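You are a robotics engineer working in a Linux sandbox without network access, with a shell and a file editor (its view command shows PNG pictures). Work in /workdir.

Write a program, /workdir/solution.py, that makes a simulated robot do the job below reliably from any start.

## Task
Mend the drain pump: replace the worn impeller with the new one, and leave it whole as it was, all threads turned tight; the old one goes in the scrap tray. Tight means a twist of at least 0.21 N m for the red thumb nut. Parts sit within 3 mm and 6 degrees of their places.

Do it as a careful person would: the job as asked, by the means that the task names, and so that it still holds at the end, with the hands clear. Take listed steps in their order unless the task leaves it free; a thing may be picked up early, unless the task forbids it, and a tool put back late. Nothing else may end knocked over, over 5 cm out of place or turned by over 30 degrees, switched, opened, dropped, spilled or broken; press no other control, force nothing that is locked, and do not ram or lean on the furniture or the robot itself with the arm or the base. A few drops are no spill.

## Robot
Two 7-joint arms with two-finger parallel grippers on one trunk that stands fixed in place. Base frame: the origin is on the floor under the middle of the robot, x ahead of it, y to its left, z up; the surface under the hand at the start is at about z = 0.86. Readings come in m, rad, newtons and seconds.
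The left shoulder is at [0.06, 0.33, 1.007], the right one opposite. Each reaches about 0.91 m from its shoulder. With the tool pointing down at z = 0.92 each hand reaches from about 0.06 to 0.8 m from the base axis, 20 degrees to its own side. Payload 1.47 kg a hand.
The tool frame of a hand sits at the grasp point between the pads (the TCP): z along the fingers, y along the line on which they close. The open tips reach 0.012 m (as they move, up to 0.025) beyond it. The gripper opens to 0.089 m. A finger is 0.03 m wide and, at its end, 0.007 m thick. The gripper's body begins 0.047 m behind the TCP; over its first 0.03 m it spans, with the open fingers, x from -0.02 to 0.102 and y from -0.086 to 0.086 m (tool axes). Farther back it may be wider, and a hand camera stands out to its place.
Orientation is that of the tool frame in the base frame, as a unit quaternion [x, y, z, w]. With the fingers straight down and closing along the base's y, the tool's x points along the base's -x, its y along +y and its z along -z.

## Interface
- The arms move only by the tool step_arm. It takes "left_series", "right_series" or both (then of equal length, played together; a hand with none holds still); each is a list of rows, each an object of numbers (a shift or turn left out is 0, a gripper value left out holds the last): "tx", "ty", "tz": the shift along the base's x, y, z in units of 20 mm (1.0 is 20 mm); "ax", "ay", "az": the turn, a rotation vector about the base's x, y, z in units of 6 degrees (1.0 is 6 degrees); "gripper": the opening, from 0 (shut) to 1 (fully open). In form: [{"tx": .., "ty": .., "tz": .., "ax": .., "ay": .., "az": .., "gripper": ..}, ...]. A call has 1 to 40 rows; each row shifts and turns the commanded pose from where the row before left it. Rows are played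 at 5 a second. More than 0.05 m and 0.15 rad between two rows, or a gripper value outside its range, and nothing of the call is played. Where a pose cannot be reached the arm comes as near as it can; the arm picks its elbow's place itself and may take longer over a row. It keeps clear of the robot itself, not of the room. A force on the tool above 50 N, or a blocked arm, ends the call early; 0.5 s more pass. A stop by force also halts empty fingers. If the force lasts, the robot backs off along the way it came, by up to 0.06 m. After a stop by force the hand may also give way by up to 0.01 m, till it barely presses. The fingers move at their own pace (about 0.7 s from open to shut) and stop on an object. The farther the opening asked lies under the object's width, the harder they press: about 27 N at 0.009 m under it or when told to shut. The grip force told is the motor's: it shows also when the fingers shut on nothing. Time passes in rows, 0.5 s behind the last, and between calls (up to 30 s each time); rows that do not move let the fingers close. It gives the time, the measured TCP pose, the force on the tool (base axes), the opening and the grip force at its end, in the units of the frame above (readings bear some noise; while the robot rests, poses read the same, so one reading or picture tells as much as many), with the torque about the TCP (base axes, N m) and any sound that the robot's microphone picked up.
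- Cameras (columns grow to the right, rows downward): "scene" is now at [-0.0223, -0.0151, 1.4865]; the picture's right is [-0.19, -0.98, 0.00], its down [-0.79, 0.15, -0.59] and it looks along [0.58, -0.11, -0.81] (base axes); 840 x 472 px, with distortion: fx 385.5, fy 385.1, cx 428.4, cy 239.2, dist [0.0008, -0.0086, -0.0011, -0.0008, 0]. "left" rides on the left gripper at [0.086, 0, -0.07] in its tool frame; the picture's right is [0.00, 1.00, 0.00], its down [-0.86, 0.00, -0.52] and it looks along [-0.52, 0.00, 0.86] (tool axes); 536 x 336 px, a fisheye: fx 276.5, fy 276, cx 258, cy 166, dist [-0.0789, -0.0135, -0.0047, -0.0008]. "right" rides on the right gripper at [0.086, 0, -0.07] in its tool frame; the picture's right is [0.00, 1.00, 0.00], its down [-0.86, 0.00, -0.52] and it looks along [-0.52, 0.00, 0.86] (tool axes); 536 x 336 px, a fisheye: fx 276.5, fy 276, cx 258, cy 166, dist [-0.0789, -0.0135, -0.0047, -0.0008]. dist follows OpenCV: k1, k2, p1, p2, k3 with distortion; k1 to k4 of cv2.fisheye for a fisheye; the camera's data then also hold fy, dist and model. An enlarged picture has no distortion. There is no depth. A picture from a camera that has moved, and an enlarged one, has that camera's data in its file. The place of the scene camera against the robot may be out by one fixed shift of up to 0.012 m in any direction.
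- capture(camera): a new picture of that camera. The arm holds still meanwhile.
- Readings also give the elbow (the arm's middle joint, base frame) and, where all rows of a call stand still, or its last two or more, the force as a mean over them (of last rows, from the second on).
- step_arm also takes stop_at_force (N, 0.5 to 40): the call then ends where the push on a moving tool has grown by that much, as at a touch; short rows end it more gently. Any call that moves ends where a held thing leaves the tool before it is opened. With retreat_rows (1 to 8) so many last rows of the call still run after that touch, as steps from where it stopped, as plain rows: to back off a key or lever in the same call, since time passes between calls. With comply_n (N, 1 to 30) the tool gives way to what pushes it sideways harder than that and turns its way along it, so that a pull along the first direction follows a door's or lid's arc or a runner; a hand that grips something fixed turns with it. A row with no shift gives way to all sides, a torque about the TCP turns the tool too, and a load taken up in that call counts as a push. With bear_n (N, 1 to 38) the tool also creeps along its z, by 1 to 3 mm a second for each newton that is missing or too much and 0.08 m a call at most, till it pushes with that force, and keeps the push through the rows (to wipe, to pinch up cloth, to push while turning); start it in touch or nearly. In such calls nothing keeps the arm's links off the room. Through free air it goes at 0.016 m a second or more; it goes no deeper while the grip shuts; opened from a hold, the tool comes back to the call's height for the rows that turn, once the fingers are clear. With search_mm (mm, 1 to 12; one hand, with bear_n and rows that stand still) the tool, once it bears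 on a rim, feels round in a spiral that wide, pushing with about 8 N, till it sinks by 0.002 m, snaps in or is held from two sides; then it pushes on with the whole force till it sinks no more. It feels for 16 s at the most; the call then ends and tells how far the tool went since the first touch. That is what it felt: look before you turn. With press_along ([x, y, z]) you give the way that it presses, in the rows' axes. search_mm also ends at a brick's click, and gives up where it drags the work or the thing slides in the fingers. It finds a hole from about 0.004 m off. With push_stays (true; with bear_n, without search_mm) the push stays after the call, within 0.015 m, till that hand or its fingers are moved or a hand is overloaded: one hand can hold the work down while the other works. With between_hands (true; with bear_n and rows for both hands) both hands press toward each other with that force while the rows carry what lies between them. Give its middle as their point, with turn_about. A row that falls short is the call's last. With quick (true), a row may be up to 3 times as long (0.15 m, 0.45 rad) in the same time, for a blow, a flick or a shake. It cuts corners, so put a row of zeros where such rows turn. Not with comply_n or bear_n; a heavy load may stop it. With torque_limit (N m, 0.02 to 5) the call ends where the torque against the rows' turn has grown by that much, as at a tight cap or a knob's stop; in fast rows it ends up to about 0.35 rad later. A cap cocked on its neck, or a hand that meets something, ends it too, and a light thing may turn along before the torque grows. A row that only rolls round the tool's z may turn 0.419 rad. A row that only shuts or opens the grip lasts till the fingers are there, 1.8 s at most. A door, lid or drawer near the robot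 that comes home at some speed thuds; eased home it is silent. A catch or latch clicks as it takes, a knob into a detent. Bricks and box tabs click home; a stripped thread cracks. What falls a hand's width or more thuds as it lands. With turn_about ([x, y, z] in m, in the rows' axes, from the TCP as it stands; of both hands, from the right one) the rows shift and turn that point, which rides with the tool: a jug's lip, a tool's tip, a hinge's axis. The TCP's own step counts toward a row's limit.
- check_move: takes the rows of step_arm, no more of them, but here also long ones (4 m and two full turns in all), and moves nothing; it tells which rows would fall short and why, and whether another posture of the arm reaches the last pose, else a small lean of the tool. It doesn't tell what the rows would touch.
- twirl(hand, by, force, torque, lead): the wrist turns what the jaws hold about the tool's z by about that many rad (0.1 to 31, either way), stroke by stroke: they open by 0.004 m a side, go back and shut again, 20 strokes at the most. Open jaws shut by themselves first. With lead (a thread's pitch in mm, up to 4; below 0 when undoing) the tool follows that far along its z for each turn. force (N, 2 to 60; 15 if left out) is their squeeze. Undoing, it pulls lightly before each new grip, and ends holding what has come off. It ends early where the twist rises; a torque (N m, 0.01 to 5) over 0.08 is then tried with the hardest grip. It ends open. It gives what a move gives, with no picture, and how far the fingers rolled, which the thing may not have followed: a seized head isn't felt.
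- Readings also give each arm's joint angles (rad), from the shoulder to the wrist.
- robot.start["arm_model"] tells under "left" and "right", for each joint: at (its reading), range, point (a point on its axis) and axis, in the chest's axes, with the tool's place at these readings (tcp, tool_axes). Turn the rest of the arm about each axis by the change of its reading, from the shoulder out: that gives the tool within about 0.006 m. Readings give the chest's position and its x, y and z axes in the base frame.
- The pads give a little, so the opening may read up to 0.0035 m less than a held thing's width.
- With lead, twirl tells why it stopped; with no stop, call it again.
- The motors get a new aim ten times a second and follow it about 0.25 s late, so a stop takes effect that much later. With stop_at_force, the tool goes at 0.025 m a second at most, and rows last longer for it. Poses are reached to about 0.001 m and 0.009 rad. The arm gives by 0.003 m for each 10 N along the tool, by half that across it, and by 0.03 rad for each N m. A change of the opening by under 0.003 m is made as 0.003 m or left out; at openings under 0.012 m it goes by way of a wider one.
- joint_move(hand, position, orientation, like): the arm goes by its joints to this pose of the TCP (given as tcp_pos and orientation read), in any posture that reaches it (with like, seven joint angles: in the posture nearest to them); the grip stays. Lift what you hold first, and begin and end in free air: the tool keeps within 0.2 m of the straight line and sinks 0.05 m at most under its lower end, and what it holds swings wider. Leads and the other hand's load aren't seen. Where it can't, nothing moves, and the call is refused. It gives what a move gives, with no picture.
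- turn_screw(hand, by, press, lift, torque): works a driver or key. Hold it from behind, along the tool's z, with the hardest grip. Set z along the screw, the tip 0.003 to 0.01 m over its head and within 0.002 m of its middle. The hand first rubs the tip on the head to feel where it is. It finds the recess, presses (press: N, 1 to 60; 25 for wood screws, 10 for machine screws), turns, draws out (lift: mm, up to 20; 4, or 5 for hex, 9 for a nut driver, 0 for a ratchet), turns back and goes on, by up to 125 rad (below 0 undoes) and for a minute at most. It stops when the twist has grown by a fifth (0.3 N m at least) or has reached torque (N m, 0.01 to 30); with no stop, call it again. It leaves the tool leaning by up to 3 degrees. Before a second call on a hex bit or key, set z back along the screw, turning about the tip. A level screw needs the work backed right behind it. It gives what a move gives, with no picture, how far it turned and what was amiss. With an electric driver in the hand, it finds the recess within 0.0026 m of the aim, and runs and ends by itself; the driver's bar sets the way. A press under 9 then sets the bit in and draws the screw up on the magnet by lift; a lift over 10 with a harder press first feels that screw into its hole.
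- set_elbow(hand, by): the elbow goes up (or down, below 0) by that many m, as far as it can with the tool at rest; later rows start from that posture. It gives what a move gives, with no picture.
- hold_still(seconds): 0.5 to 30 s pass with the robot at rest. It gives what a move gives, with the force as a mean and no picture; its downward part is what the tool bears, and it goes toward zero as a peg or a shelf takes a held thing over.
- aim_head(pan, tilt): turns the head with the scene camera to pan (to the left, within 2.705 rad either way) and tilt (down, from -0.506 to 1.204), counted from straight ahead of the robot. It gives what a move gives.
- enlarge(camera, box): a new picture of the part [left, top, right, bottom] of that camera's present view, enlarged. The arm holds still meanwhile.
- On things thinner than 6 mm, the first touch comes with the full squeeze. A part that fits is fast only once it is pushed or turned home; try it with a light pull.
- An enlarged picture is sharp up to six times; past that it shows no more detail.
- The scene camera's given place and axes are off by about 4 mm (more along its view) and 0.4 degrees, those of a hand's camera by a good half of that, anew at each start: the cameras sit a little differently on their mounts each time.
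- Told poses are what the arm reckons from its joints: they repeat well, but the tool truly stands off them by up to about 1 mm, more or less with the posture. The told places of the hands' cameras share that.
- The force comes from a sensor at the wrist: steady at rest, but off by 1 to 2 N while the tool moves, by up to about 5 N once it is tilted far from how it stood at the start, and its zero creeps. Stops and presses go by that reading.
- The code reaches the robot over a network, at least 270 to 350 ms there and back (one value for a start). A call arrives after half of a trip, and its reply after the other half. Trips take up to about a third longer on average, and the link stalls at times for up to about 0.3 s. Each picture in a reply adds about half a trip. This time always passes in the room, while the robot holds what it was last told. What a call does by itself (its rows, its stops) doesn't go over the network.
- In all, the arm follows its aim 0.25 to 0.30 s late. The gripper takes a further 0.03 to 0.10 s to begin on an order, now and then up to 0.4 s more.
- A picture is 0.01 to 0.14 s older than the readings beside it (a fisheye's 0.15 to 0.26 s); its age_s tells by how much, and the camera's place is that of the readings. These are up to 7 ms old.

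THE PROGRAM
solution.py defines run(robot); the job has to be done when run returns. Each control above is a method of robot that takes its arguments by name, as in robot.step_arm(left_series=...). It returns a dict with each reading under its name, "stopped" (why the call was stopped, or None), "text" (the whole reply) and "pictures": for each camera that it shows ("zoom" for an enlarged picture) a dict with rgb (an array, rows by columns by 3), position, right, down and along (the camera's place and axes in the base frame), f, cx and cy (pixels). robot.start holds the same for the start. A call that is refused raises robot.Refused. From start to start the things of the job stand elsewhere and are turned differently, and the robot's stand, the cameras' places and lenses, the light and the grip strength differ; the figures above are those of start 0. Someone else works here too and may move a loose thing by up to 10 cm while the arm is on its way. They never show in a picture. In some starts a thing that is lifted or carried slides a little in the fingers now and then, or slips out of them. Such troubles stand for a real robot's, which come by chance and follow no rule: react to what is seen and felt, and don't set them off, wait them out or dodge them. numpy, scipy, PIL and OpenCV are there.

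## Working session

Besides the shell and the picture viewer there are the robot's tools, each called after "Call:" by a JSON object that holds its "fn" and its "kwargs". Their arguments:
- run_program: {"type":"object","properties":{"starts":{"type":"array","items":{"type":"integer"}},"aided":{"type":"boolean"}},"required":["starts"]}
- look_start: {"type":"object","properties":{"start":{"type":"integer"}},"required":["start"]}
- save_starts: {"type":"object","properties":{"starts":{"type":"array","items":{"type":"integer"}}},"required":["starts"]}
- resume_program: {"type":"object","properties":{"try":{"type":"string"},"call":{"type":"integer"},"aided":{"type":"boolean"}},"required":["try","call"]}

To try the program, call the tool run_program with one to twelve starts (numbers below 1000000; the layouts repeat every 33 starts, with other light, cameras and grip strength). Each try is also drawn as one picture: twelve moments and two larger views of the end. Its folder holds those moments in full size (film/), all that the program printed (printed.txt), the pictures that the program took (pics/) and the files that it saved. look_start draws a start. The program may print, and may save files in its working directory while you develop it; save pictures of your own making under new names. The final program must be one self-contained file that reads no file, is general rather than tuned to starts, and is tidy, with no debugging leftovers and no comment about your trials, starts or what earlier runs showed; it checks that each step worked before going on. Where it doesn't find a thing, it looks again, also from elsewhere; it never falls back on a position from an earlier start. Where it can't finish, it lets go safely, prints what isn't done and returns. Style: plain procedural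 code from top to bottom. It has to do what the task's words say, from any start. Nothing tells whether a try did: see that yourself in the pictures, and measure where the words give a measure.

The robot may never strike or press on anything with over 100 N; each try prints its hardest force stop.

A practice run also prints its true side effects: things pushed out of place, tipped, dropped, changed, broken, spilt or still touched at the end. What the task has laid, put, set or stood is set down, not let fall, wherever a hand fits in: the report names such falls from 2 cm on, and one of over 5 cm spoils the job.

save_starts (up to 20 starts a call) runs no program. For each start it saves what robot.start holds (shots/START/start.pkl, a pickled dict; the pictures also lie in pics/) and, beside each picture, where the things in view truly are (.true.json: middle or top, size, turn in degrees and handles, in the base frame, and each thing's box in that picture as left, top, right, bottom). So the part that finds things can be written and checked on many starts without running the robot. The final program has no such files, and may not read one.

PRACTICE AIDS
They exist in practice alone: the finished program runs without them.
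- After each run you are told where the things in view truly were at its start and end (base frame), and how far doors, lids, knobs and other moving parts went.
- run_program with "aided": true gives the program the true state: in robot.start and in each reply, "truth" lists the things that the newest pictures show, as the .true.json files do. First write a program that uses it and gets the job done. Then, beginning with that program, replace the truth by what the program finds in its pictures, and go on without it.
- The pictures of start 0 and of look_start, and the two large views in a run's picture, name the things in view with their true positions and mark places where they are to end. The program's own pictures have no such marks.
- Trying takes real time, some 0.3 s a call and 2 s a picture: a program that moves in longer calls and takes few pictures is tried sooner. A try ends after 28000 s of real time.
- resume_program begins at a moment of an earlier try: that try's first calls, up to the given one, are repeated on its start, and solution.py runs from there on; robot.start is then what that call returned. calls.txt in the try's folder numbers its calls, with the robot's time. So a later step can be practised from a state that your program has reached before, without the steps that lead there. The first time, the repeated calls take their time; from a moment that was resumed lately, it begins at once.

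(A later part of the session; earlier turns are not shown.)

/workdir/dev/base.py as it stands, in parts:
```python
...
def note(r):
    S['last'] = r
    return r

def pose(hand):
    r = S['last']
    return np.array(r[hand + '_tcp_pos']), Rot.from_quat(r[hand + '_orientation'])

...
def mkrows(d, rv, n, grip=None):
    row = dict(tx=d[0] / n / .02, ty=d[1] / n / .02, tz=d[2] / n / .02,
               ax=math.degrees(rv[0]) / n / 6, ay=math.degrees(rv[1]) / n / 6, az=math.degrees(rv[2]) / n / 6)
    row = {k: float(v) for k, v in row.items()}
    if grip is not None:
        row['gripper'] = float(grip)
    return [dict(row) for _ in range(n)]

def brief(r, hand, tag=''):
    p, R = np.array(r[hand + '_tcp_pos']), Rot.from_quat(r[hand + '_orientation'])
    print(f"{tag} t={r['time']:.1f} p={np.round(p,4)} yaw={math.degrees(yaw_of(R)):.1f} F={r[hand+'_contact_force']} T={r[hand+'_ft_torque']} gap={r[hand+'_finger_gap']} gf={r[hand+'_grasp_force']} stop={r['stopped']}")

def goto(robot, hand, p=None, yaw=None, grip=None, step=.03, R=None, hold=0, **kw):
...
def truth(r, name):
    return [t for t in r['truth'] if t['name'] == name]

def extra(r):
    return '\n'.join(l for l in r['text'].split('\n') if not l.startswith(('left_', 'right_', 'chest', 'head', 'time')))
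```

View /workdir/tmp/a.png

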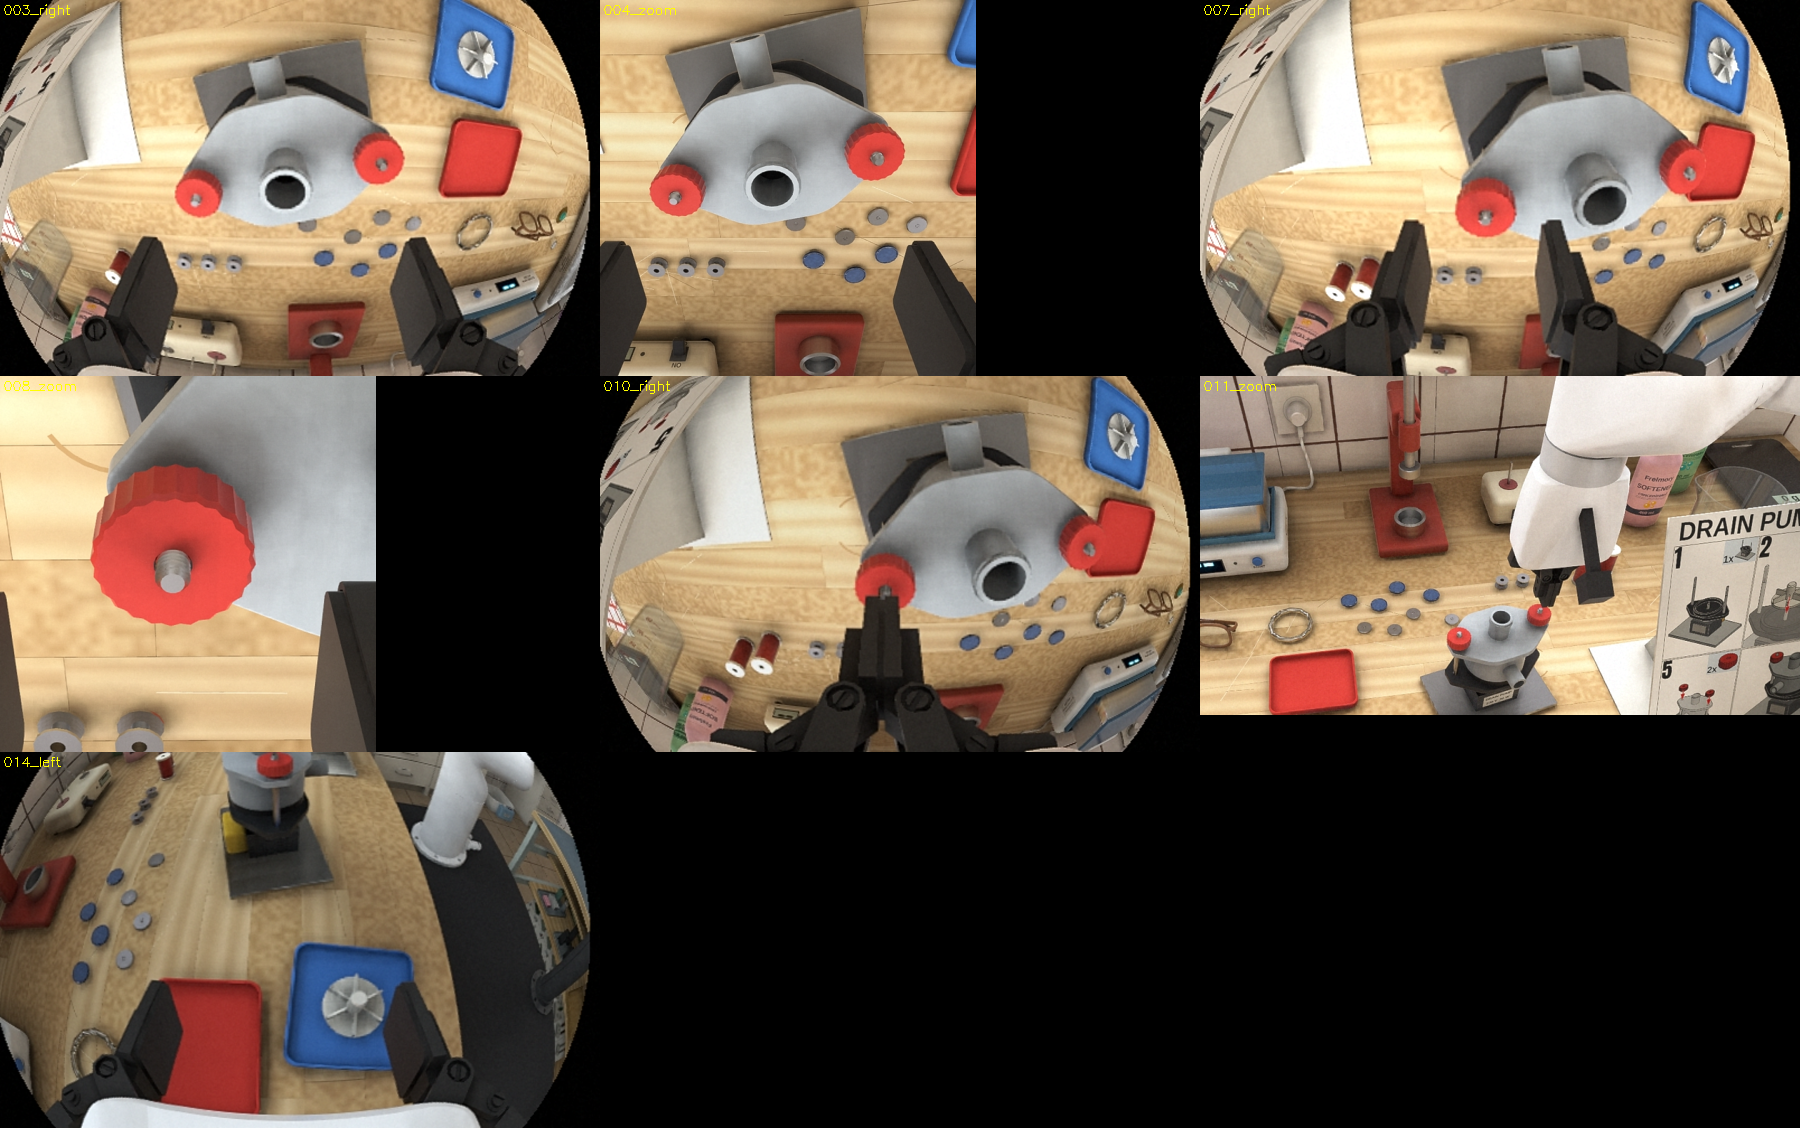

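```bash
cd /workdir && cat > dev/e1.py <<'E'
def run(robot):
    note(robot.start)
    m = truth(robot.start, 'drain pump motor')[0]
    c = np.array(m['centre']); 
    nuts = truth(robot.start, 'red thumb nut')
    for g in (0, .31, .6):
        r = goto(robot, 'left', [.35, .3, .90], 0, grip=g, hold=3)
        r = goto(robot, 'left', [.35, .3, .86], step=.002, stop_at_force=3)
        brief(r, 'left', 'touch')
        print(extra(r))
    r = goto(robot, 'left', [.35, .3, 1.1])
    n = np.array(nuts[1]['centre'])
    r = goto(robot, 'right', [n[0], n[1], 1.06], 0, grip=.45)
    r = goto(robot, 'right', [n[0], n[1], 1.016], step=.005, hold=2)
    brief(r, 'right'); print(extra(r), r['right_joint angles'])
    for i in range(6):
        r = note(robot.twirl(hand='right', by=-12.56, lead=-1, force=25))
        brief(r, 'right'); print(extra(r), r['right_joint angles'])
        print([l for l in r['text'].split('\n') if 'right' in l][8:])
        r = robot.capture(camera='right')
        print([(t['name'], t['centre'], t['yaw'], t['tilt']) for t in r['truth'] if 'pump' in t['name'] or 'nut' in t['name']])
        if r['right_grasp_force'] > 3: break
E
cat dev/base.py dev/e1.py > solution.py
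```

```text
(no output)
```

Call:
{"fn": "run_program", "kwargs": {"starts": [4], "aided": true}}

```text
start 4: the program crashed; ended at 88 s after 11 calls; force stops 0; side effects: none; picture: runs/005_start4/film.png
truly, at the start (base frame, m): drain pump motor middle [0.386, -0.179, 0.934], turned -77.0 degrees; new impeller middle [0.308, 0.022, 0.877], turned 84.0 degrees; pump cover middle [0.375, -0.181, 0.976], turned -77.0 degrees; red thumb nut middle [0.374, -0.127, 0.995], turned -77.0 degrees; red thumb nut middle [0.397, -0.231, 0.995], turned -77.0 degrees; drain scrap top [0.435, 0.06, 0.864], turned 90.0 degrees; scrap tray middle [0.435, 0.06, 0.866], turned 90.0 degrees; spares dish middle [0.308, 0.022, 0.866], turned 84.0 degrees; silver bangle middle [0.55, 0.09, 0.864], turned 90.0 degrees; button back middle [0.529, -0.021, 0.862], turned 90.0 degrees; button back middle [0.518, -0.066, 0.862], turned 90.0 degrees; folded glasses middle [0.55, 0.23, 0.881], turned -100.0 degrees; cloth button shell middle [0.588, -0.002, 0.862], turned 90.0 degrees; cloth button shell middle [0.572, -0.048, 0.862], turned 90.0 degrees; button press ram middle [0.73, -0.12, 1.123], slid to -0.0 (shut 0.0, open 0.092); button back middle [0.547, -0.099, 0.862], turned 90.0 degrees
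truly, at the end (base frame, m): drain pump motor middle [0.384, -0.182, 0.934], turned -79.0 degrees; new impeller middle [0.308, 0.022, 0.877], turned 84.0 degrees; pump cover middle [0.373, -0.184, 0.976], turned -79.0 degrees; red thumb nut middle [0.374, -0.13, 0.995], turned -79.0 degrees; red thumb nut middle [0.395, -0.234, 0.997], turned -76.0 degrees; drain scrap top [0.435, 0.06, 0.864], turned 90.0 degrees; button back middle [0.526, -0.156, 0.862], turned 90.0 degrees; empty bobbin middle [0.59, -0.25, 0.866], turned 90.0 degrees; empty bobbin middle [0.59, -0.285, 0.866], turned 90.0 degrees; button back middle [0.547, -0.099, 0.862], turned 90.0 degrees; button back middle [0.518, -0.066, 0.862], turned 90.0 degrees; empty bobbin middle [0.59, -0.32, 0.866], turned 90.0 degrees; cloth button shell middle [0.581, -0.133, 0.862], turned 90.0 degrees; red thread spool middle [0.58, -0.38, 0.885], turned 90.0 degrees; button back middle [0.529, -0.021, 0.862], turned 90.0 degrees; folded glasses middle [0.55, 0.23, 0.881], turned -100.0 degrees
truly, parts that move: button press ram slides from 0 (shut) to 92 (open) mm: -0 at the start, -0 to -0 on the way, -0 at the end; ironing press dial turns from 0 (shut) to 150 (open) degrees: 0 at the start, 0 to 0 on the way, 0 at the end; ultrasonic cleaner start button slides from 0 (shut) to 3 (open) mm: -0 at the start, -0 to -0 on the way, -0 at the end; ultrasonic cleaner lid turns from 0 (shut) to 100 (open) degrees: -0 at the start, -0 to -0 on the way, -0 at the end
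T=[-0.02, -0.02, 0.0] gap=0.0 gf=19.4 stop=stopped in row 11 (left hand): the force on the tool changed by as much as was asked; the commanded pose now lies on the row's line, as far along as the tool got
left joints allow a turn about the tool's z of: [0.873, -6.283]
stopped in row 11 (left hand): the force on the tool changed by as much as was asked; the commanded pose now lies on the row's line, as far along as the tool got
touch t=11.6 p=[0.3508 0.3006 0.8853] yaw=-0.1 F=[-0.2, 0.1, 0.6] T=[-0.01, 0.01, 0.0] gap=0.0281 gf=0.0 stop=stopped in row 10 (left hand): the force on the tool changed by as much as was asked; the commanded pose now lies on the row's line, as far along as the tool got
left joints allow a turn about the tool's z of: [0.873, -6.283]
stopped in row 10 (left hand): the force on the tool changed by as much as was asked; the commanded pose now lies on the row's line, as far along as the tool got
touch t=16.5 p=[0.3495 0.2995 0.8824] yaw=0.3 F=[0.0, 0.2, 0.4] T=[-0.01, -0.01, 0.0] gap=0.0528 gf=0.1 stop=stopped in row 11 (left hand): the force on the tool changed by as much as was asked; the commanded pose now lies on the row's line, as far along as the tool got
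left joints allow a turn about the tool's z of: [0.873, -6.283]
stopped in row 11 (left hand): the force on the tool changed by as much as was asked; the commanded pose now lies on the row's line, as far along as the tool got
 t=24.4 p=[ 0.3971 -0.2309  1.017 ] yaw=0.1 F=[0.1, 0.4, 0.0] T=[-0.06, 0.02, 0.0] gap=0.0399 gf=0.1 stop=None
right joints allow a turn about the tool's z of: [6.283, -1.396] [1.176, -0.604, -0.71, 2.297, -0.389, 1.34, -2.492]
 t=87.2 p=[ 0.3935 -0.2332  1.0193] yaw=0.3 F=[0.3, 0.8, -0.4] T=[-0.12, 0.04, 0.0] gap=0.0413 gf=0.2 stop=None
fingers rolled: -12.566
strokes: 5 [1.524, -0.836, -0.895, 2.262, -0.614, 1.513, -2.272]
['right_elbow: [0.092, -0.5271, 1.2282]']
[('drain pump motor', [0.384, -0.182, 0.934], -79.0, 0), ('pump cover', [0.373, -0.184, 0.976], -79.0, 0), ('red thumb nut', [0.374, -0.13, 0.995], -79.0, 0), ('red thumb nut', [0.395, -0.234, 0.997], -76.0, 0)]
Traceback (most recent call last):
  File "solution.py", line 76, in run
    if r['right_grasp_force'] > 3: break
       ~^^^^^^^^^^^^^^^^^^^^^
KeyError: 'right_grasp_force'
```

```bash
cd /workdir; head -3 runs/005_start4/printed.txt | cut -c1-200; cat runs/005_start4/calls.txt; stat -c '%y %n' solution.py runs/005_start4/*
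```

```text
touch t=7.0 p=[0.3504 0.2998 0.8845] yaw=-0.1 F=[-0.2, 0.2, 0.5] T=[-0.02, -0.02, 0.0] gap=0.0 gf=19.4 stop=stopped in row 11 (left hand): the force on the tool changed by as much as was asked; the co
left joints allow a turn about the tool's z of: [0.873, -6.283]
stopped in row 11 (left hand): the force on the tool changed by as much as was asked; the commanded pose now lies on the row's line, as far along as the tool got
1 4.0 s step_arm
2 7.0 s step_arm
3 8.7 s step_arm
4 11.6 s step_arm
5 13.3 s step_arm
6 16.5 s step_arm
7 19.0 s step_arm
8 21.3 s step_arm
9 24.4 s step_arm
10 87.2 s twirl
11 87.5 s capture
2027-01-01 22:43:03.359347066 +0000 solution.py
1970-01-01 00:00:00.000000000 +0000 runs/005_start4/calls.txt
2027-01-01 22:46:34.157824708 +0000 runs/005_start4/film
1970-01-01 00:00:00.000000000 +0000 runs/005_start4/film.png
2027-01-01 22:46:16.670744013 +0000 runs/005_start4/pics
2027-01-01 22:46:16.677823971 +0000 runs/005_start4/printed.txt
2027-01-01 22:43:23.180745984 +0000 runs/005_start4/solution.py
```

View /workdir/runs/005_start4/film.png

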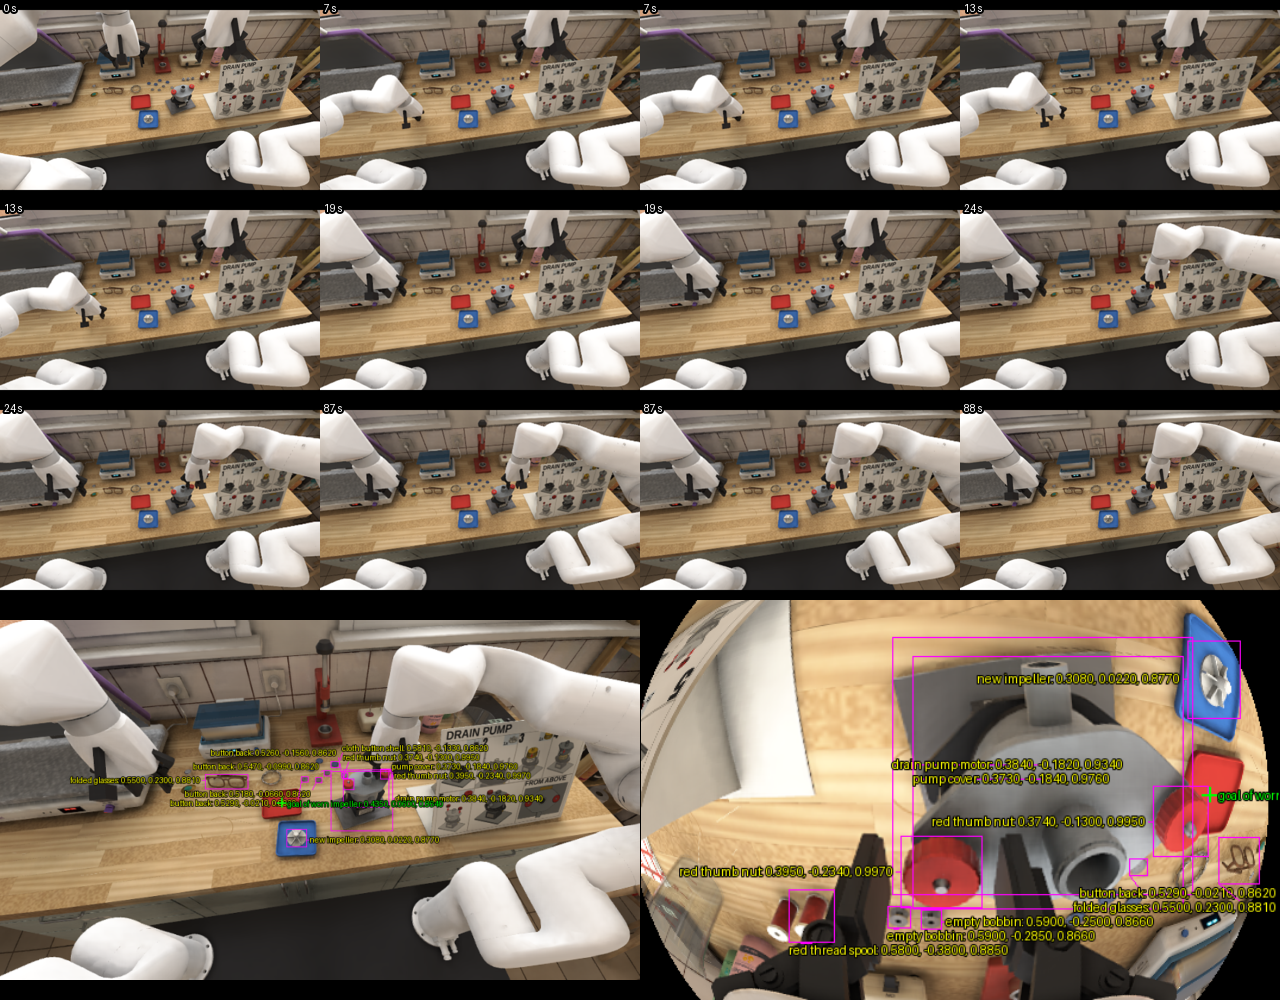

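```bash
cd /workdir && cat > dev/e1.py <<'E'
def tr(robot, cam='right'):
    r = robot.capture(camera=cam)
    print('    ', [(t['name'][:9], t['centre'], t['yaw'], t['tilt']) for t in r['truth'] if 'motor' in t['name'] or 'nut' in t['name']])
    return r

def run(robot):
    note(robot.start)
    nuts = truth(robot.start, 'red thumb nut')
    n = np.array(nuts[1]['centre'])
    H = 'right'
    cmd = pose(H)[0].copy()
    def mv(d, n, hold=0, g=None):
        nonlocal cmd
        cmd = cmd + d
        r = note(robot.step_arm(right_series=mkrows(np.array(d), np.zeros(3), n, g) + [{'tx': 0}] * hold))
        print('err', np.round((pose(H)[0] - cmd) * 1000, 1), r['time'])
    mv(np.array([n[0], n[1], 1.06]) - cmd, 8, g=.43)
    mv([0, 0, 0], 1); mv([0, 0, 0], 3)
    mv([.0005, 0, 0], 1); mv([.0005, 0, 0], 1); mv([-.001, 0, 0], 1); mv([0, .002, 0], 1); mv([0, -.002, 0], 1)
    def roll(a, dz, n):
        return mkrows(np.array([0, 0, dz]), np.array([0, 0, a]), n)
    # free roll
    for a, k in ((-2.4, 6), (-2.4, 6), (4.8, 12), (-4.8, 12)):
        r = note(robot.step_arm(right_series=roll(a, 0, k)))
        brief(r, H); print('   ', extra(r), r['right_joint angles'])
    mv([0, 0, 1.016 - 1.06], 5)
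    A = 4.8
    for i in range(12):
        dz = A / 6.283 * .001
        r = note(robot.step_arm(right_series=[{'gripper': .22}, {'tx': 0}] + roll(A, dz, 12)))
        brief(r, H, f'{i} turned')
        r = note(robot.step_arm(right_series=[{'tz': .05}, {'tx': 0}]))
        brief(r, H, f'{i} pull  ')
        r = note(robot.step_arm(right_series=[{'tz': -.05}, {'gripper': .43}, {'tx': 0}] + roll(-A, 0, 12)))
        brief(r, H, f'{i} back  '); print('   ', extra(r), r['right_joint angles'])
        tr(robot)
E
cat dev/base.py dev/e1.py > solution.py
```

```text
(no output)
```

Call:
{"fn": "run_program", "kwargs": {"starts": [4], "aided": true}}

```text
start 4: the program ran to its end; ended at 146 s after 61 calls; force stops 0; side effects: none; picture: runs/006_start4/film.png
truly, at the start (base frame, m): drain pump motor middle [0.386, -0.179, 0.934], turned -77.0 degrees; new impeller middle [0.308, 0.022, 0.877], turned 84.0 degrees; pump cover middle [0.375, -0.181, 0.976], turned -77.0 degrees; red thumb nut middle [0.374, -0.127, 0.995], turned -77.0 degrees; red thumb nut middle [0.397, -0.231, 0.995], turned -77.0 degrees; drain scrap top [0.435, 0.06, 0.864], turned 90.0 degrees; scrap tray middle [0.435, 0.06, 0.866], turned 90.0 degrees; spares dish middle [0.308, 0.022, 0.866], turned 84.0 degrees; silver bangle middle [0.55, 0.09, 0.864], turned 90.0 degrees; button back middle [0.529, -0.021, 0.862], turned 90.0 degrees; button back middle [0.518, -0.066, 0.862], turned 90.0 degrees; folded glasses middle [0.55, 0.23, 0.881], turned -100.0 degrees; cloth button shell middle [0.588, -0.002, 0.862], turned 90.0 degrees; cloth button shell middle [0.572, -0.048, 0.862], turned 90.0 degrees; button press ram middle [0.73, -0.12, 1.123], slid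 to -0.0 (shut 0.0, open 0.092); button back middle [0.547, -0.099, 0.862], turned 90.0 degrees
truly, at the end (base frame, m): drain pump motor middle [0.386, -0.179, 0.934], turned -78.0 degrees; new impeller middle [0.308, 0.022, 0.877], turned 84.0 degrees; pump cover middle [0.375, -0.181, 0.976], turned -78.0 degrees; red thumb nut middle [0.374, -0.127, 0.995], turned -78.0 degrees; red thumb nut middle [0.397, -0.231, 1.001], turned -8.0 degrees; drain scrap top [0.435, 0.06, 0.864], turned 90.0 degrees; button back middle [0.526, -0.156, 0.862], turned 90.0 degrees; empty bobbin middle [0.59, -0.25, 0.866], turned 90.0 degrees; empty bobbin middle [0.59, -0.285, 0.866], turned 90.0 degrees; button back middle [0.547, -0.099, 0.862], turned 90.0 degrees; button back middle [0.518, -0.066, 0.862], turned 90.0 degrees; cloth button shell middle [0.581, -0.133, 0.862], turned 90.0 degrees; empty bobbin middle [0.59, -0.32, 0.866], turned 90.0 degrees; red thread spool middle [0.58, -0.38, 0.885], turned 90.0 degrees; button back middle [0.529, -0.021, 0.862], turned 90.0 degrees; cloth button shell middle [0.572, -0.048, 0.862], turned 90.0 degrees
truly, parts that move: button press ram slides from 0 (shut) to 92 (open) mm: -0 at the start, -0 to -0 on the way, -0 at the end
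-0.3, -0.2] T=[-0.04, 0.01, 0.0] gap=0.0281 gf=27.0 stop=None
8 pull   t=111.4 p=[ 0.3971 -0.2304  1.0276] yaw=-0.1 F=[0.2, 0.2, -0.3] T=[-0.03, 0.03, 0.0] gap=0.0281 gf=27.2 stop=None
8 back   t=115.5 p=[ 0.3971 -0.2305  1.0264] yaw=84.8 F=[0.4, 0.6, -0.3] T=[-0.1, 0.05, 0.0] gap=0.038 gf=0.0 stop=None
    right joints allow a turn about the tool's z of: [1.222, -6.283] [0.18, -0.435, 0.089, 2.288, 0.042, 1.286, 1.909]
     [('drain pum', [0.386, -0.179, 0.934], -78.0, 0), ('red thumb', [0.374, -0.127, 0.995], -78.0, 0), ('red thumb', [0.397, -0.231, 1.001], -120.0, 0)]
9 turned t=119.9 p=[ 0.397  -0.2305  1.0276] yaw=0.0 F=[0.0, 0.1, -0.2] T=[-0.01, 0.01, 0.0] gap=0.0281 gf=27.0 stop=None
9 pull   t=121.3 p=[ 0.3972 -0.2305  1.0287] yaw=-0.1 F=[-0.2, 0.5, -0.6] T=[-0.07, -0.03, 0.0] gap=0.0281 gf=27.1 stop=None
9 back   t=125.5 p=[ 0.3968 -0.2303  1.0272] yaw=85.1 F=[0.5, 0.3, -0.2] T=[-0.04, 0.07, 0.0] gap=0.038 gf=0.1 stop=None
    right joints allow a turn about the tool's z of: [1.222, -6.283] [0.159, -0.433, 0.106, 2.283, 0.049, 1.293, 1.899]
     [('drain pum', [0.386, -0.179, 0.934], -78.0, 0), ('red thumb', [0.374, -0.127, 0.995], -78.0, 0), ('red thumb', [0.397, -0.231, 1.001], 156.0, 0)]
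10 turned t=129.9 p=[ 0.3971 -0.2303  1.0288] yaw=0.2 F=[0.1, 1.0, 0.0] T=[-0.15, 0.02, 0.0] gap=0.0277 gf=27.6 stop=None
10 pull   t=131.3 p=[ 0.3972 -0.2306  1.0298] yaw=-0.0 F=[0.0, 0.7, -0.1] T=[-0.11, 0.0, 0.0] gap=0.0277 gf=27.5 stop=None
10 back   t=135.4 p=[ 0.397  -0.23    1.0286] yaw=85.1 F=[0.0, 0.8, 0.0] T=[-0.1, -0.01, 0.0] gap=0.0383 gf=0.1 stop=None
    right joints allow a turn about the tool's z of: [1.222, -6.283] [0.162, -0.435, 0.105, 2.279, 0.045, 1.295, 1.902]
     [('drain pum', [0.386, -0.179, 0.934], -78.0, 0), ('red thumb', [0.374, -0.127, 0.995], -78.0, 0), ('red thumb', [0.397, -0.231, 1.001], 78.0, 0)]
11 turned t=139.9 p=[ 0.397  -0.2306  1.0302] yaw=0.3 F=[0.3, 0.9, 0.0] T=[-0.14, 0.04, 0.01] gap=0.0277 gf=27.1 stop=None
11 pull   t=141.3 p=[ 0.397  -0.2303  1.0312] yaw=0.2 F=[0.4, 0.6, -0.2] T=[-0.09, 0.07, 0.0] gap=0.0277 gf=27.6 stop=None
11 back   t=145.4 p=[ 0.3971 -0.2301  1.0298] yaw=84.8 F=[-0.2, 0.3, 0.1] T=[-0.05, -0.02, 0.0] gap=0.0389 gf=0.1 stop=None
    right joints allow a turn about the tool's z of: [1.222, -6.283] [0.157, -0.436, 0.108, 2.279, 0.051, 1.295, 1.902]
     [('drain pum', [0.386, -0.179, 0.934], -78.0, 0), ('red thumb', [0.374, -0.127, 0.995], -78.0, 0), ('red thumb', [0.397, -0.231, 1.001], -8.0, 0)]
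```

```bash
cd /workdir; cut -c1-220 $(ls -d runs/* | tail -1)/printed.txt
```

```text
err [-0.4  0.4 -0.9] 2.5
err [-0.5  0.5 -0.6] 3.6
err [-0.5  0.5 -0.7] 5.2
err [ 0.   0.2 -0.8] 6.3
err [-0.6  0.1 -0.8] 7.4
err [ 0.4  0.1 -0.8] 8.6
err [-0.4  0.5 -0.7] 9.7
err [ 0.4  0.1 -0.7] 10.8
 t=13.0 p=[ 0.3968 -0.2303  1.0597] yaw=-137.4 F=[0.1, -0.2, 0.2] T=[0.03, 0.01, -0.01] gap=0.038 gf=0.1 stop=None
    right joints allow a turn about the tool's z of: [3.665, -3.84] [0.656, -0.456, -0.291, 2.19, -0.131, 1.395, -0.325]
 t=15.1 p=[ 0.3973 -0.2301  1.0599] yaw=84.8 F=[0.1, 0.0, -0.1] T=[0.0, 0.01, 0.0] gap=0.038 gf=0.1 stop=None
    right joints allow a turn about the tool's z of: [1.222, -6.283] [0.199, -0.436, 0.07, 2.196, 0.033, 1.379, 1.918]
 t=18.4 p=[ 0.3971 -0.2306  1.0593] yaw=0.1 F=[0.4, 0.1, -0.2] T=[-0.01, 0.06, 0.0] gap=0.038 gf=0.0 stop=None
    right joints allow a turn about the tool's z of: [6.283, -1.571] [1.185, -0.6, -0.674, 2.182, -0.361, 1.457, -2.499]
 t=21.8 p=[ 0.3972 -0.2302  1.0597] yaw=85.1 F=[-0.1, 0.4, 0.3] T=[-0.06, -0.01, 0.01] gap=0.038 gf=0.1 stop=None
    right joints allow a turn about the tool's z of: [1.222, -6.283] [0.229, -0.435, 0.045, 2.196, 0.024, 1.379, 1.922]
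err [ 0.   0.8 -0.6] 23.7
0 turned t=27.7 p=[ 0.3972 -0.2306  1.0166] yaw=0.2 F=[-0.5, 0.5, 0.0] T=[0.06, -0.06, -0.02] gap=0.0271 gf=22.7 stop=None
0 pull   t=29.0 p=[ 0.3972 -0.2306  1.0166] yaw=0.2 F=[0.6, 0.7, -2.6] T=[-0.04, 0.02, 0.03] gap=0.0271 gf=21.8 stop=None
0 back   t=33.4 p=[ 0.397  -0.23    1.0164] yaw=84.6 F=[-0.2, 0.2, -0.3] T=[-0.03, -0.03, -0.01] gap=0.0383 gf=0.1 stop=None
    right joints allow a turn about the tool's z of: [1.222, -6.283] [0.192, -0.433, 0.08, 2.316, 0.038, 1.255, 1.916]
     [('drain pum', [0.386, -0.179, 0.934], -78.0, 0), ('red thumb', [0.374, -0.127, 0.995], -78.0, 0), ('red thumb', [0.397, -0.231, 0.996], -163.0, 0)]
1 turned t=38.7 p=[ 0.3975 -0.2306  1.0173] yaw=0.2 F=[0.4, 0.0, -2.3] T=[0.12, -0.01, 0.0] gap=0.0277 gf=27.4 stop=None
1 pull   t=40.0 p=[ 0.3975 -0.2306  1.0173] yaw=0.2 F=[0.5, 0.8, -5.7] T=[0.02, -0.06, 0.01] gap=0.0277 gf=27.5 stop=None
1 back   t=45.0 p=[ 0.3969 -0.2307  1.0188] yaw=85.4 F=[0.1, 0.4, 0.3] T=[-0.07, 0.02, 0.0] gap=0.0389 gf=0.1 stop=None
    right joints allow a turn about the tool's z of: [1.222, -6.283] [0.202, -0.435, 0.068, 2.311, 0.035, 1.264, 1.906]
     [('drain pum', [0.386, -0.179, 0.934], -78.0, 0), ('red thumb', [0.374, -0.127, 0.995], -78.0, 0), ('red thumb', [0.397, -0.231, 0.996], 112.0, 0)]
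2 turned t=49.6 p=[ 0.3978 -0.2306  1.0193] yaw=0.5 F=[2.6, -0.3, -0.7] T=[-0.14, -0.14, -0.03] gap=0.0281 gf=27.5 stop=None
2 pull   t=50.9 p=[ 0.3978 -0.2306  1.0192] yaw=0.5 F=[3.5, -0.2, -2.4] T=[-0.19, -0.12, -0.01] gap=0.0281 gf=27.2 stop=None
2 back   t=55.1 p=[ 0.3973 -0.2301  1.0193] yaw=84.7 F=[0.2, 0.4, -0.5] T=[-0.06, 0.02, 0.0] gap=0.038 gf=0.0 stop=None
    right joints allow a turn about the tool's z of: [1.222, -6.283] [0.206, -0.431, 0.068, 2.306, 0.033, 1.265, 1.918]
     [('drain pum', [0.386, -0.179, 0.934], -78.0, 0), ('red thumb', [0.374, -0.127, 0.995], -78.0, 0), ('red thumb', [0.397, -0.231, 0.997], 27.0, 0)]
3 turned t=59.8 p=[ 0.3975 -0.2306  1.0201] yaw=0.3 F=[2.8, 0.0, -0.7] T=[-0.03, -0.02, -0.03] gap=0.0281 gf=27.5 stop=None
3 pull   t=61.1 p=[ 0.3975 -0.2306  1.0201] yaw=0.2 F=[0.7, 0.0, -2.7] T=[0.0, -0.04, 0.03] gap=0.0281 gf=27.3 stop=None
3 back   t=65.2 p=[ 0.397  -0.2304  1.0202] yaw=84.9 F=[0.3, 0.6, -0.3] T=[-0.09, 0.05, 0.01] gap=0.038 gf=0.0 stop=None
    right joints allow a turn about the tool's z of: [1.222, -6.283] [0.182, -0.431, 0.087, 2.304, 0.042, 1.271, 1.908]
     [('drain pum', [0.386, -0.179, 0.934], -78.0, 0), ('red thumb', [0.374, -0.127, 0.995], -78.0, 0), ('red thumb', [0.397, -0.231, 0.998], -57.0, 0)]
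4 turned t=70.2 p=[ 0.3971 -0.2308  1.0213] yaw=0.1 F=[0.4, 0.2, 0.1] T=[-0.1, 0.05, -0.03] gap=0.0277 gf=27.4 stop=None
4 pull   t=71.5 p=[ 0.3971 -0.2307  1.0213] yaw=0.1 F=[0.8, 0.7, -2.7] T=[-0.07, 0.04, 0.01] gap=0.0277 gf=27.9 stop=None
4 back   t=75.7 p=[ 0.3968 -0.2304  1.0213] yaw=85.1 F=[0.4, 0.0, -0.2] T=[0.0, 0.05, 0.0] gap=0.0389 gf=0.0 stop=None
    right joints allow a turn about the tool's z of: [1.222, -6.283] [0.185, -0.435, 0.084, 2.302, 0.04, 1.272, 1.908]
     [('drain pum', [0.386, -0.179, 0.934], -78.0, 0), ('red thumb', [0.374, -0.127, 0.995], -78.0, 0), ('red thumb', [0.397, -0.231, 0.999], -142.0, 0)]
5 turned t=80.2 p=[ 0.3975 -0.2307  1.0229] yaw=0.2 F=[0.3, 0.4, 0.3] T=[-0.05, 0.03, -0.01] gap=0.0271 gf=21.6 stop=None
5 pull   t=81.5 p=[ 0.3975 -0.2307  1.0229] yaw=-0.0 F=[0.6, 0.7, -2.7] T=[0.0, 0.02, -0.02] gap=0.0271 gf=21.8 stop=None
5 back   t=85.7 p=[ 0.397  -0.2302  1.0229] yaw=85.1 F=[0.5, 0.0, -0.2] T=[0.0, 0.07, 0.0] gap=0.0383 gf=0.2 stop=None
    right joints allow a turn about the tool's z of: [1.222, -6.283] [0.18, -0.436, 0.089, 2.299, 0.044, 1.274, 1.906]
     [('drain pum', [0.386, -0.179, 0.934], -78.0, 0), ('red thumb', [0.374, -0.127, 0.995], -78.0, 0), ('red thumb', [0.397, -0.231, 1.0], 133.0, 0)]
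6 turned t=90.2 p=[ 0.3968 -0.2308  1.0239] yaw=0.1 F=[0.2, 0.5, 0.0] T=[-0.07, 0.07, -0.02] gap=0.0271 gf=24.9 stop=None
6 pull   t=91.5 p=[ 0.3968 -0.2308  1.0239] yaw=-0.0 F=[0.6, 0.5, -2.9] T=[0.02, 0.03, 0.02] gap=0.0271 gf=25.0 stop=None
6 back   t=95.6 p=[ 0.3972 -0.2304  1.0242] yaw=84.9 F=[-0.1, 0.5, 0.2] T=[-0.07, -0.02, 0.0] gap=0.0383 gf=0.1 stop=None
    right joints allow a turn about the tool's z of: [1.222, -6.283] [0.175, -0.435, 0.094, 2.293, 0.042, 1.279, 1.908]
     [('drain pum', [0.386, -0.179, 0.934], -78.0, 0), ('red thumb', [0.374, -0.127, 0.995], -78.0, 0), ('red thumb', [0.397, -0.231, 1.0], 47.0, 0)]
7 turned t=100.1 p=[ 0.3973 -0.2304  1.0252] yaw=0.1 F=[0.0, 0.6, 0.1] T=[-0.08, 0.0, 0.01] gap=0.0277 gf=28.0 stop=None
7 pull   t=101.5 p=[ 0.3974 -0.2301  1.0261] yaw=0.0 F=[-0.1, 0.8, -0.4] T=[-0.11, -0.01, 0.01] gap=0.0277 gf=27.3 stop=None
7 back   t=105.6 p=[ 0.3973 -0.2308  1.0251] yaw=84.7 F=[0.2, 0.4, 0.1] T=[-0.06, 0.04, 0.0] gap=0.0389 gf=0.1 stop=None
    right joints allow a turn about the tool's z of: [1.222, -6.283] [0.169, -0.435, 0.094, 2.292, 0.047, 1.283, 1.906]
     [('drain pum', [0.386, -0.179, 0.934], -78.0, 0), ('red thumb', [0.374, -0.127, 0.995], -78.0, 0), ('red thumb', [0.397, -0.231, 1.001], -39.0, 0)]
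8 turned t=110.1 p=[ 0.3969 -0.2304  1.0264] yaw=0.1 F=[-0.6, -0.3, -0.2] T=[-0.04, 0.01, 0.0] gap=0.0281 gf=27.0 stop=None
8 pull   t=111.4 p=[ 0.3971 -0.2304  1.0276] yaw=-0.1 F=[0.2, 0.2, -0.3] T=[-0.03, 0.03, 0.0] gap=0.0281 gf=27.2 stop=None
8 back   t=115.5 p=[ 0.3971 -0.2305  1.0264] yaw=84.8 F=[0.4, 0.6, -0.3] T=[-0.1, 0.05, 0.0] gap=0.038 gf=0.0 stop=None
    right joints allow a turn about the tool's z of: [1.222, -6.283] [0.18, -0.435, 0.089, 2.288, 0.042, 1.286, 1.909]
     [('drain pum', [0.386, -0.179, 0.934], -78.0, 0), ('red thumb', [0.374, -0.127, 0.995], -78.0, 0), ('red thumb', [0.397, -0.231, 1.001], -120.0, 0)]
9 turned t=119.9 p=[ 0.397  -0.2305  1.0276] yaw=0.0 F=[0.0, 0.1, -0.2] T=[-0.01, 0.01, 0.0] gap=0.0281 gf=27.0 stop=None
9 pull   t=121.3 p=[ 0.3972 -0.2305  1.0287] yaw=-0.1 F=[-0.2, 0.5, -0.6] T=[-0.07, -0.03, 0.0] gap=0.0281 gf=27.1 stop=None
9 back   t=125.5 p=[ 0.3968 -0.2303  1.0272] yaw=85.1 F=[0.5, 0.3, -0.2] T=[-0.04, 0.07, 0.0] gap=0.038 gf=0.1 stop=None
    right joints allow a turn about the tool's z of: [1.222, -6.283] [0.159, -0.433, 0.106, 2.283, 0.049, 1.293, 1.899]
     [('drain pum', [0.386, -0.179, 0.934], -78.0, 0), ('red thumb', [0.374, -0.127, 0.995], -78.0, 0), ('red thumb', [0.397, -0.231, 1.001], 156.0, 0)]
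10 turned t=129.9 p=[ 0.3971 -0.2303  1.0288] yaw=0.2 F=[0.1, 1.0, 0.0] T=[-0.15, 0.02, 0.0] gap=0.0277 gf=27.6 stop=None
10 pull   t=131.3 p=[ 0.3972 -0.2306  1.0298] yaw=-0.0 F=[0.0, 0.7, -0.1] T=[-0.11, 0.0, 0.0] gap=0.0277 gf=27.5 stop=None
10 back   t=135.4 p=[ 0.397  -0.23    1.0286] yaw=85.1 F=[0.0, 0.8, 0.0] T=[-0.1, -0.01, 0.0] gap=0.0383 gf=0.1 stop=None
    right joints allow a turn about the tool's z of: [1.222, -6.283] [0.162, -0.435, 0.105, 2.279, 0.045, 1.295, 1.902]
     [('drain pum', [0.386, -0.179, 0.934], -78.0, 0), ('red thumb', [0.374, -0.127, 0.995], -78.0, 0), ('red thumb', [0.397, -0.231, 1.001], 78.0, 0)]
11 turned t=139.9 p=[ 0.397  -0.2306  1.0302] yaw=0.3 F=[0.3, 0.9, 0.0] T=[-0.14, 0.04, 0.01] gap=0.0277 gf=27.1 stop=None
11 pull   t=141.3 p=[ 0.397  -0.2303  1.0312] yaw=0.2 F=[0.4, 0.6, -0.2] T=[-0.09, 0.07, 0.0] gap=0.0277 gf=27.6 stop=None
11 back   t=145.4 p=[ 0.3971 -0.2301  1.0298] yaw=84.8 F=[-0.2, 0.3, 0.1] T=[-0.05, -0.02, 0.0] gap=0.0389 gf=0.1 stop=None
    right joints allow a turn about the tool's z of: [1.222, -6.283] [0.157, -0.436, 0.108, 2.279, 0.051, 1.295, 1.902]
     [('drain pum', [0.386, -0.179, 0.934], -78.0, 0), ('red thumb', [0.374, -0.127, 0.995], -78.0, 0), ('red thumb', [0.397, -0.231, 1.001], -8.0, 0)]
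```

```bash
cd /workdir && cat > dev/base.py <<'E'
import math, time, pickle
import numpy as np
import cv2
from scipy.spatial.transform import Rotation as Rot

S = {}
STILL = {'tx': 0.}

def note(r):
    S['last'] = r
    return r

def pose(hand):
    r = S['last']
    return np.array(r[hand + '_tcp_pos']), Rot.from_quat(r[hand + '_orientation'])

def down(yaw):
    return Rot.from_euler('z', yaw) * Rot.from_quat([0, 1, 0, 0])

def yaw_of(R):
    x = R.apply([-1, 0, 0])
    return math.atan2(x[1], x[0])

def wrap(a):
    return (a + math.pi) % (2 * math.pi) - math.pi

def init(robot):
    note(robot.start)
    if 'left_tcp_pos' not in robot.start:
        note(robot.hold_still(seconds=.5))
    for h in ('left', 'right'):
        p, R = pose(h)
        y = yaw_of(R)
        j = S['last'][h + '_joint angles'][6]
        if h == 'right':
            y = y - 2 * math.pi if y > .9 else y
        else:
            y = y + 2 * math.pi if y < -.9 else y
        S[h] = dict(p=p, yaw=y)

def mkrows(d, a, n, grip=None):
    row = dict(tx=float(d[0] / n / .02), ty=float(d[1] / n / .02), tz=float(d[2] / n / .02), az=math.degrees(a) / n / 6)
    if grip is not None:
        row['gripper'] = float(grip) / .089
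    return [dict(row) for _ in range(n)]

def brief(hand, tag=''):
    r = S['last']
    p, R = pose(hand)
    print(f"{tag} t={r['time']:.1f} p={np.round(p,4)} yaw={math.degrees(yaw_of(R)):.1f} F={r[hand+'_contact_force']} T={r[hand+'_ft_torque']} gap={r[hand+'_finger_gap']} gf={r[hand+'_grasp_force']} j7={r[hand+'_joint angles'][6]} stop={(r['stopped'] or '')[:70]}")

def play(robot, hand, rows, **kw):
    for i in range(0, len(rows), 40):
        r = note(robot.step_arm(**{hand + '_series': rows[i:i + 40]}, **kw))
        for w in rows[i:i + 40]:
            S[hand]['p'] = S[hand]['p'] + .02 * np.array([w.get(k, 0) for k in ('tx', 'ty', 'tz')])
            S[hand]['yaw'] += math.radians(6 * w.get('az', 0))
        if r['stopped'] or 'bear_n' in kw or 'comply_n' in kw:
            p, R = pose(hand)
            S[hand]['p'] = p
            S[hand]['yaw'] += wrap(yaw_of(R) - S[hand]['yaw'])
            break
    return r

def goto(robot, hand, p=None, yaw=None, grip=None, step=.035, hold=0, z=None, **kw):
    p0, y0 = S[hand]['p'], S[hand]['yaw']
    p = p0.copy() if p is None else np.array(p, float)
    if z is not None: p = np.array([p[0], p[1], z])
    a = 0 if yaw is None else yaw - y0
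    d = np.linalg.norm(p - p0)
    n = max(1, math.ceil(d / step), math.ceil(abs(a) / (.14 if d > 0 else .4)))
    return play(robot, hand, mkrows(p - p0, a, n, grip) + [STILL] * hold, **kw)

def grip(robot, hand, g):
    return play(robot, hand, [{'gripper': float(g) / .089}])

def truth(r, name):
    return [t for t in r['truth'] if t['name'] == name]

def extra(r):
    return '\n'.join(l for l in r['text'].split('\n') if not l.startswith(('left_', 'right_', 'chest', 'head', 'time', 'left joints', 'right joints')))

def tr(robot, cam='right', words=('motor', 'nut', 'cover', 'strain', 'impel', 'filter', 'basket')):
    r = robot.capture(camera=cam)
    print('    ', [(t['name'], t.get('centre'), t.get('size'), t.get('yaw'), t.get('tilt')) for t in r['truth'] if any(w in t['name'] for w in words)])
    return r

def undo(robot, H, y0, A):
    for i in range(12):
        dz = A / 6.283 * .001
        play(robot, H, [{'gripper': .22}, STILL] + mkrows([0, 0, dz], A, math.ceil(A / .41)))
        f0 = S['last'][H + '_contact_force'][2]; z0 = pose(H)[0][2]
        if i * A > 4.5 * 6.283:
            play(robot, H, [{'tz': .05}, STILL]); brief(H, f'{i} pull')
            if pose(H)[0][2] - z0 > .0005 and S['last'][H + '_contact_force'][2] > -1.2: return
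            play(robot, H, [{'tz': -.05}])
        play(robot, H, [{'gripper': .43}, STILL] + mkrows([0, 0, 0], -A, math.ceil(A / .41)))
E
cat > dev/e1.py <<'E'
def run(robot):
    init(robot)
    H = 'right'
    goto(robot, H, [.397, -.231, 1.022], -1.5)
    grip(robot, H, .02); brief(H, 'grip')
    goto(robot, H, z=1.06, step=.005); brief(H, 'lift')
    goto(robot, H, yaw=-.3)
    tr(robot); robot.enlarge(camera=H, box=[170, 150, 350, 290])
    goto(robot, H, [.25, -.2, 1.06]); goto(robot, H, z=.91)
    goto(robot, H, z=.87, step=.002, stop_at_force=2); brief(H, 'down')
    grip(robot, H, .045); goto(robot, H, z=.93); tr(robot); robot.enlarge(camera=H, box=[200, 140, 320, 240])
    goto(robot, H, z=1.06)
    goto(robot, H, [.374, -.127, 1.06], -4.7, grip=.038); goto(robot, H, z=1.016, step=.01)
    undo(robot, H, -4.7, 4.4)
    goto(robot, H, z=1.06, step=.005); brief(H, 'lift')
    goto(robot, H, [.25, -.12, 1.06]); goto(robot, H, z=.91)
    goto(robot, H, z=.87, step=.002, stop_at_force=2); brief(H, 'down')
    grip(robot, H, .045); goto(robot, H, z=1.08)
    goto(robot, H, [.386, -.179, 1.08], -.3, grip=.05)
    tr(robot); robot.enlarge(camera=H, box=[140, 80, 380, 240])
    # cover: grip the inlet
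    goto(robot, H, z=1.018, step=.01)
    grip(robot, H, .01); brief(H, 'inlet')
    for i in range(4):
        play(robot, H, [{'tz': .05}] * 2 + [STILL] * 2); brief(H, 'up')
    tr(robot)
E
cat dev/base.py dev/e1.py > solution.py
```

```text
(no output)
```

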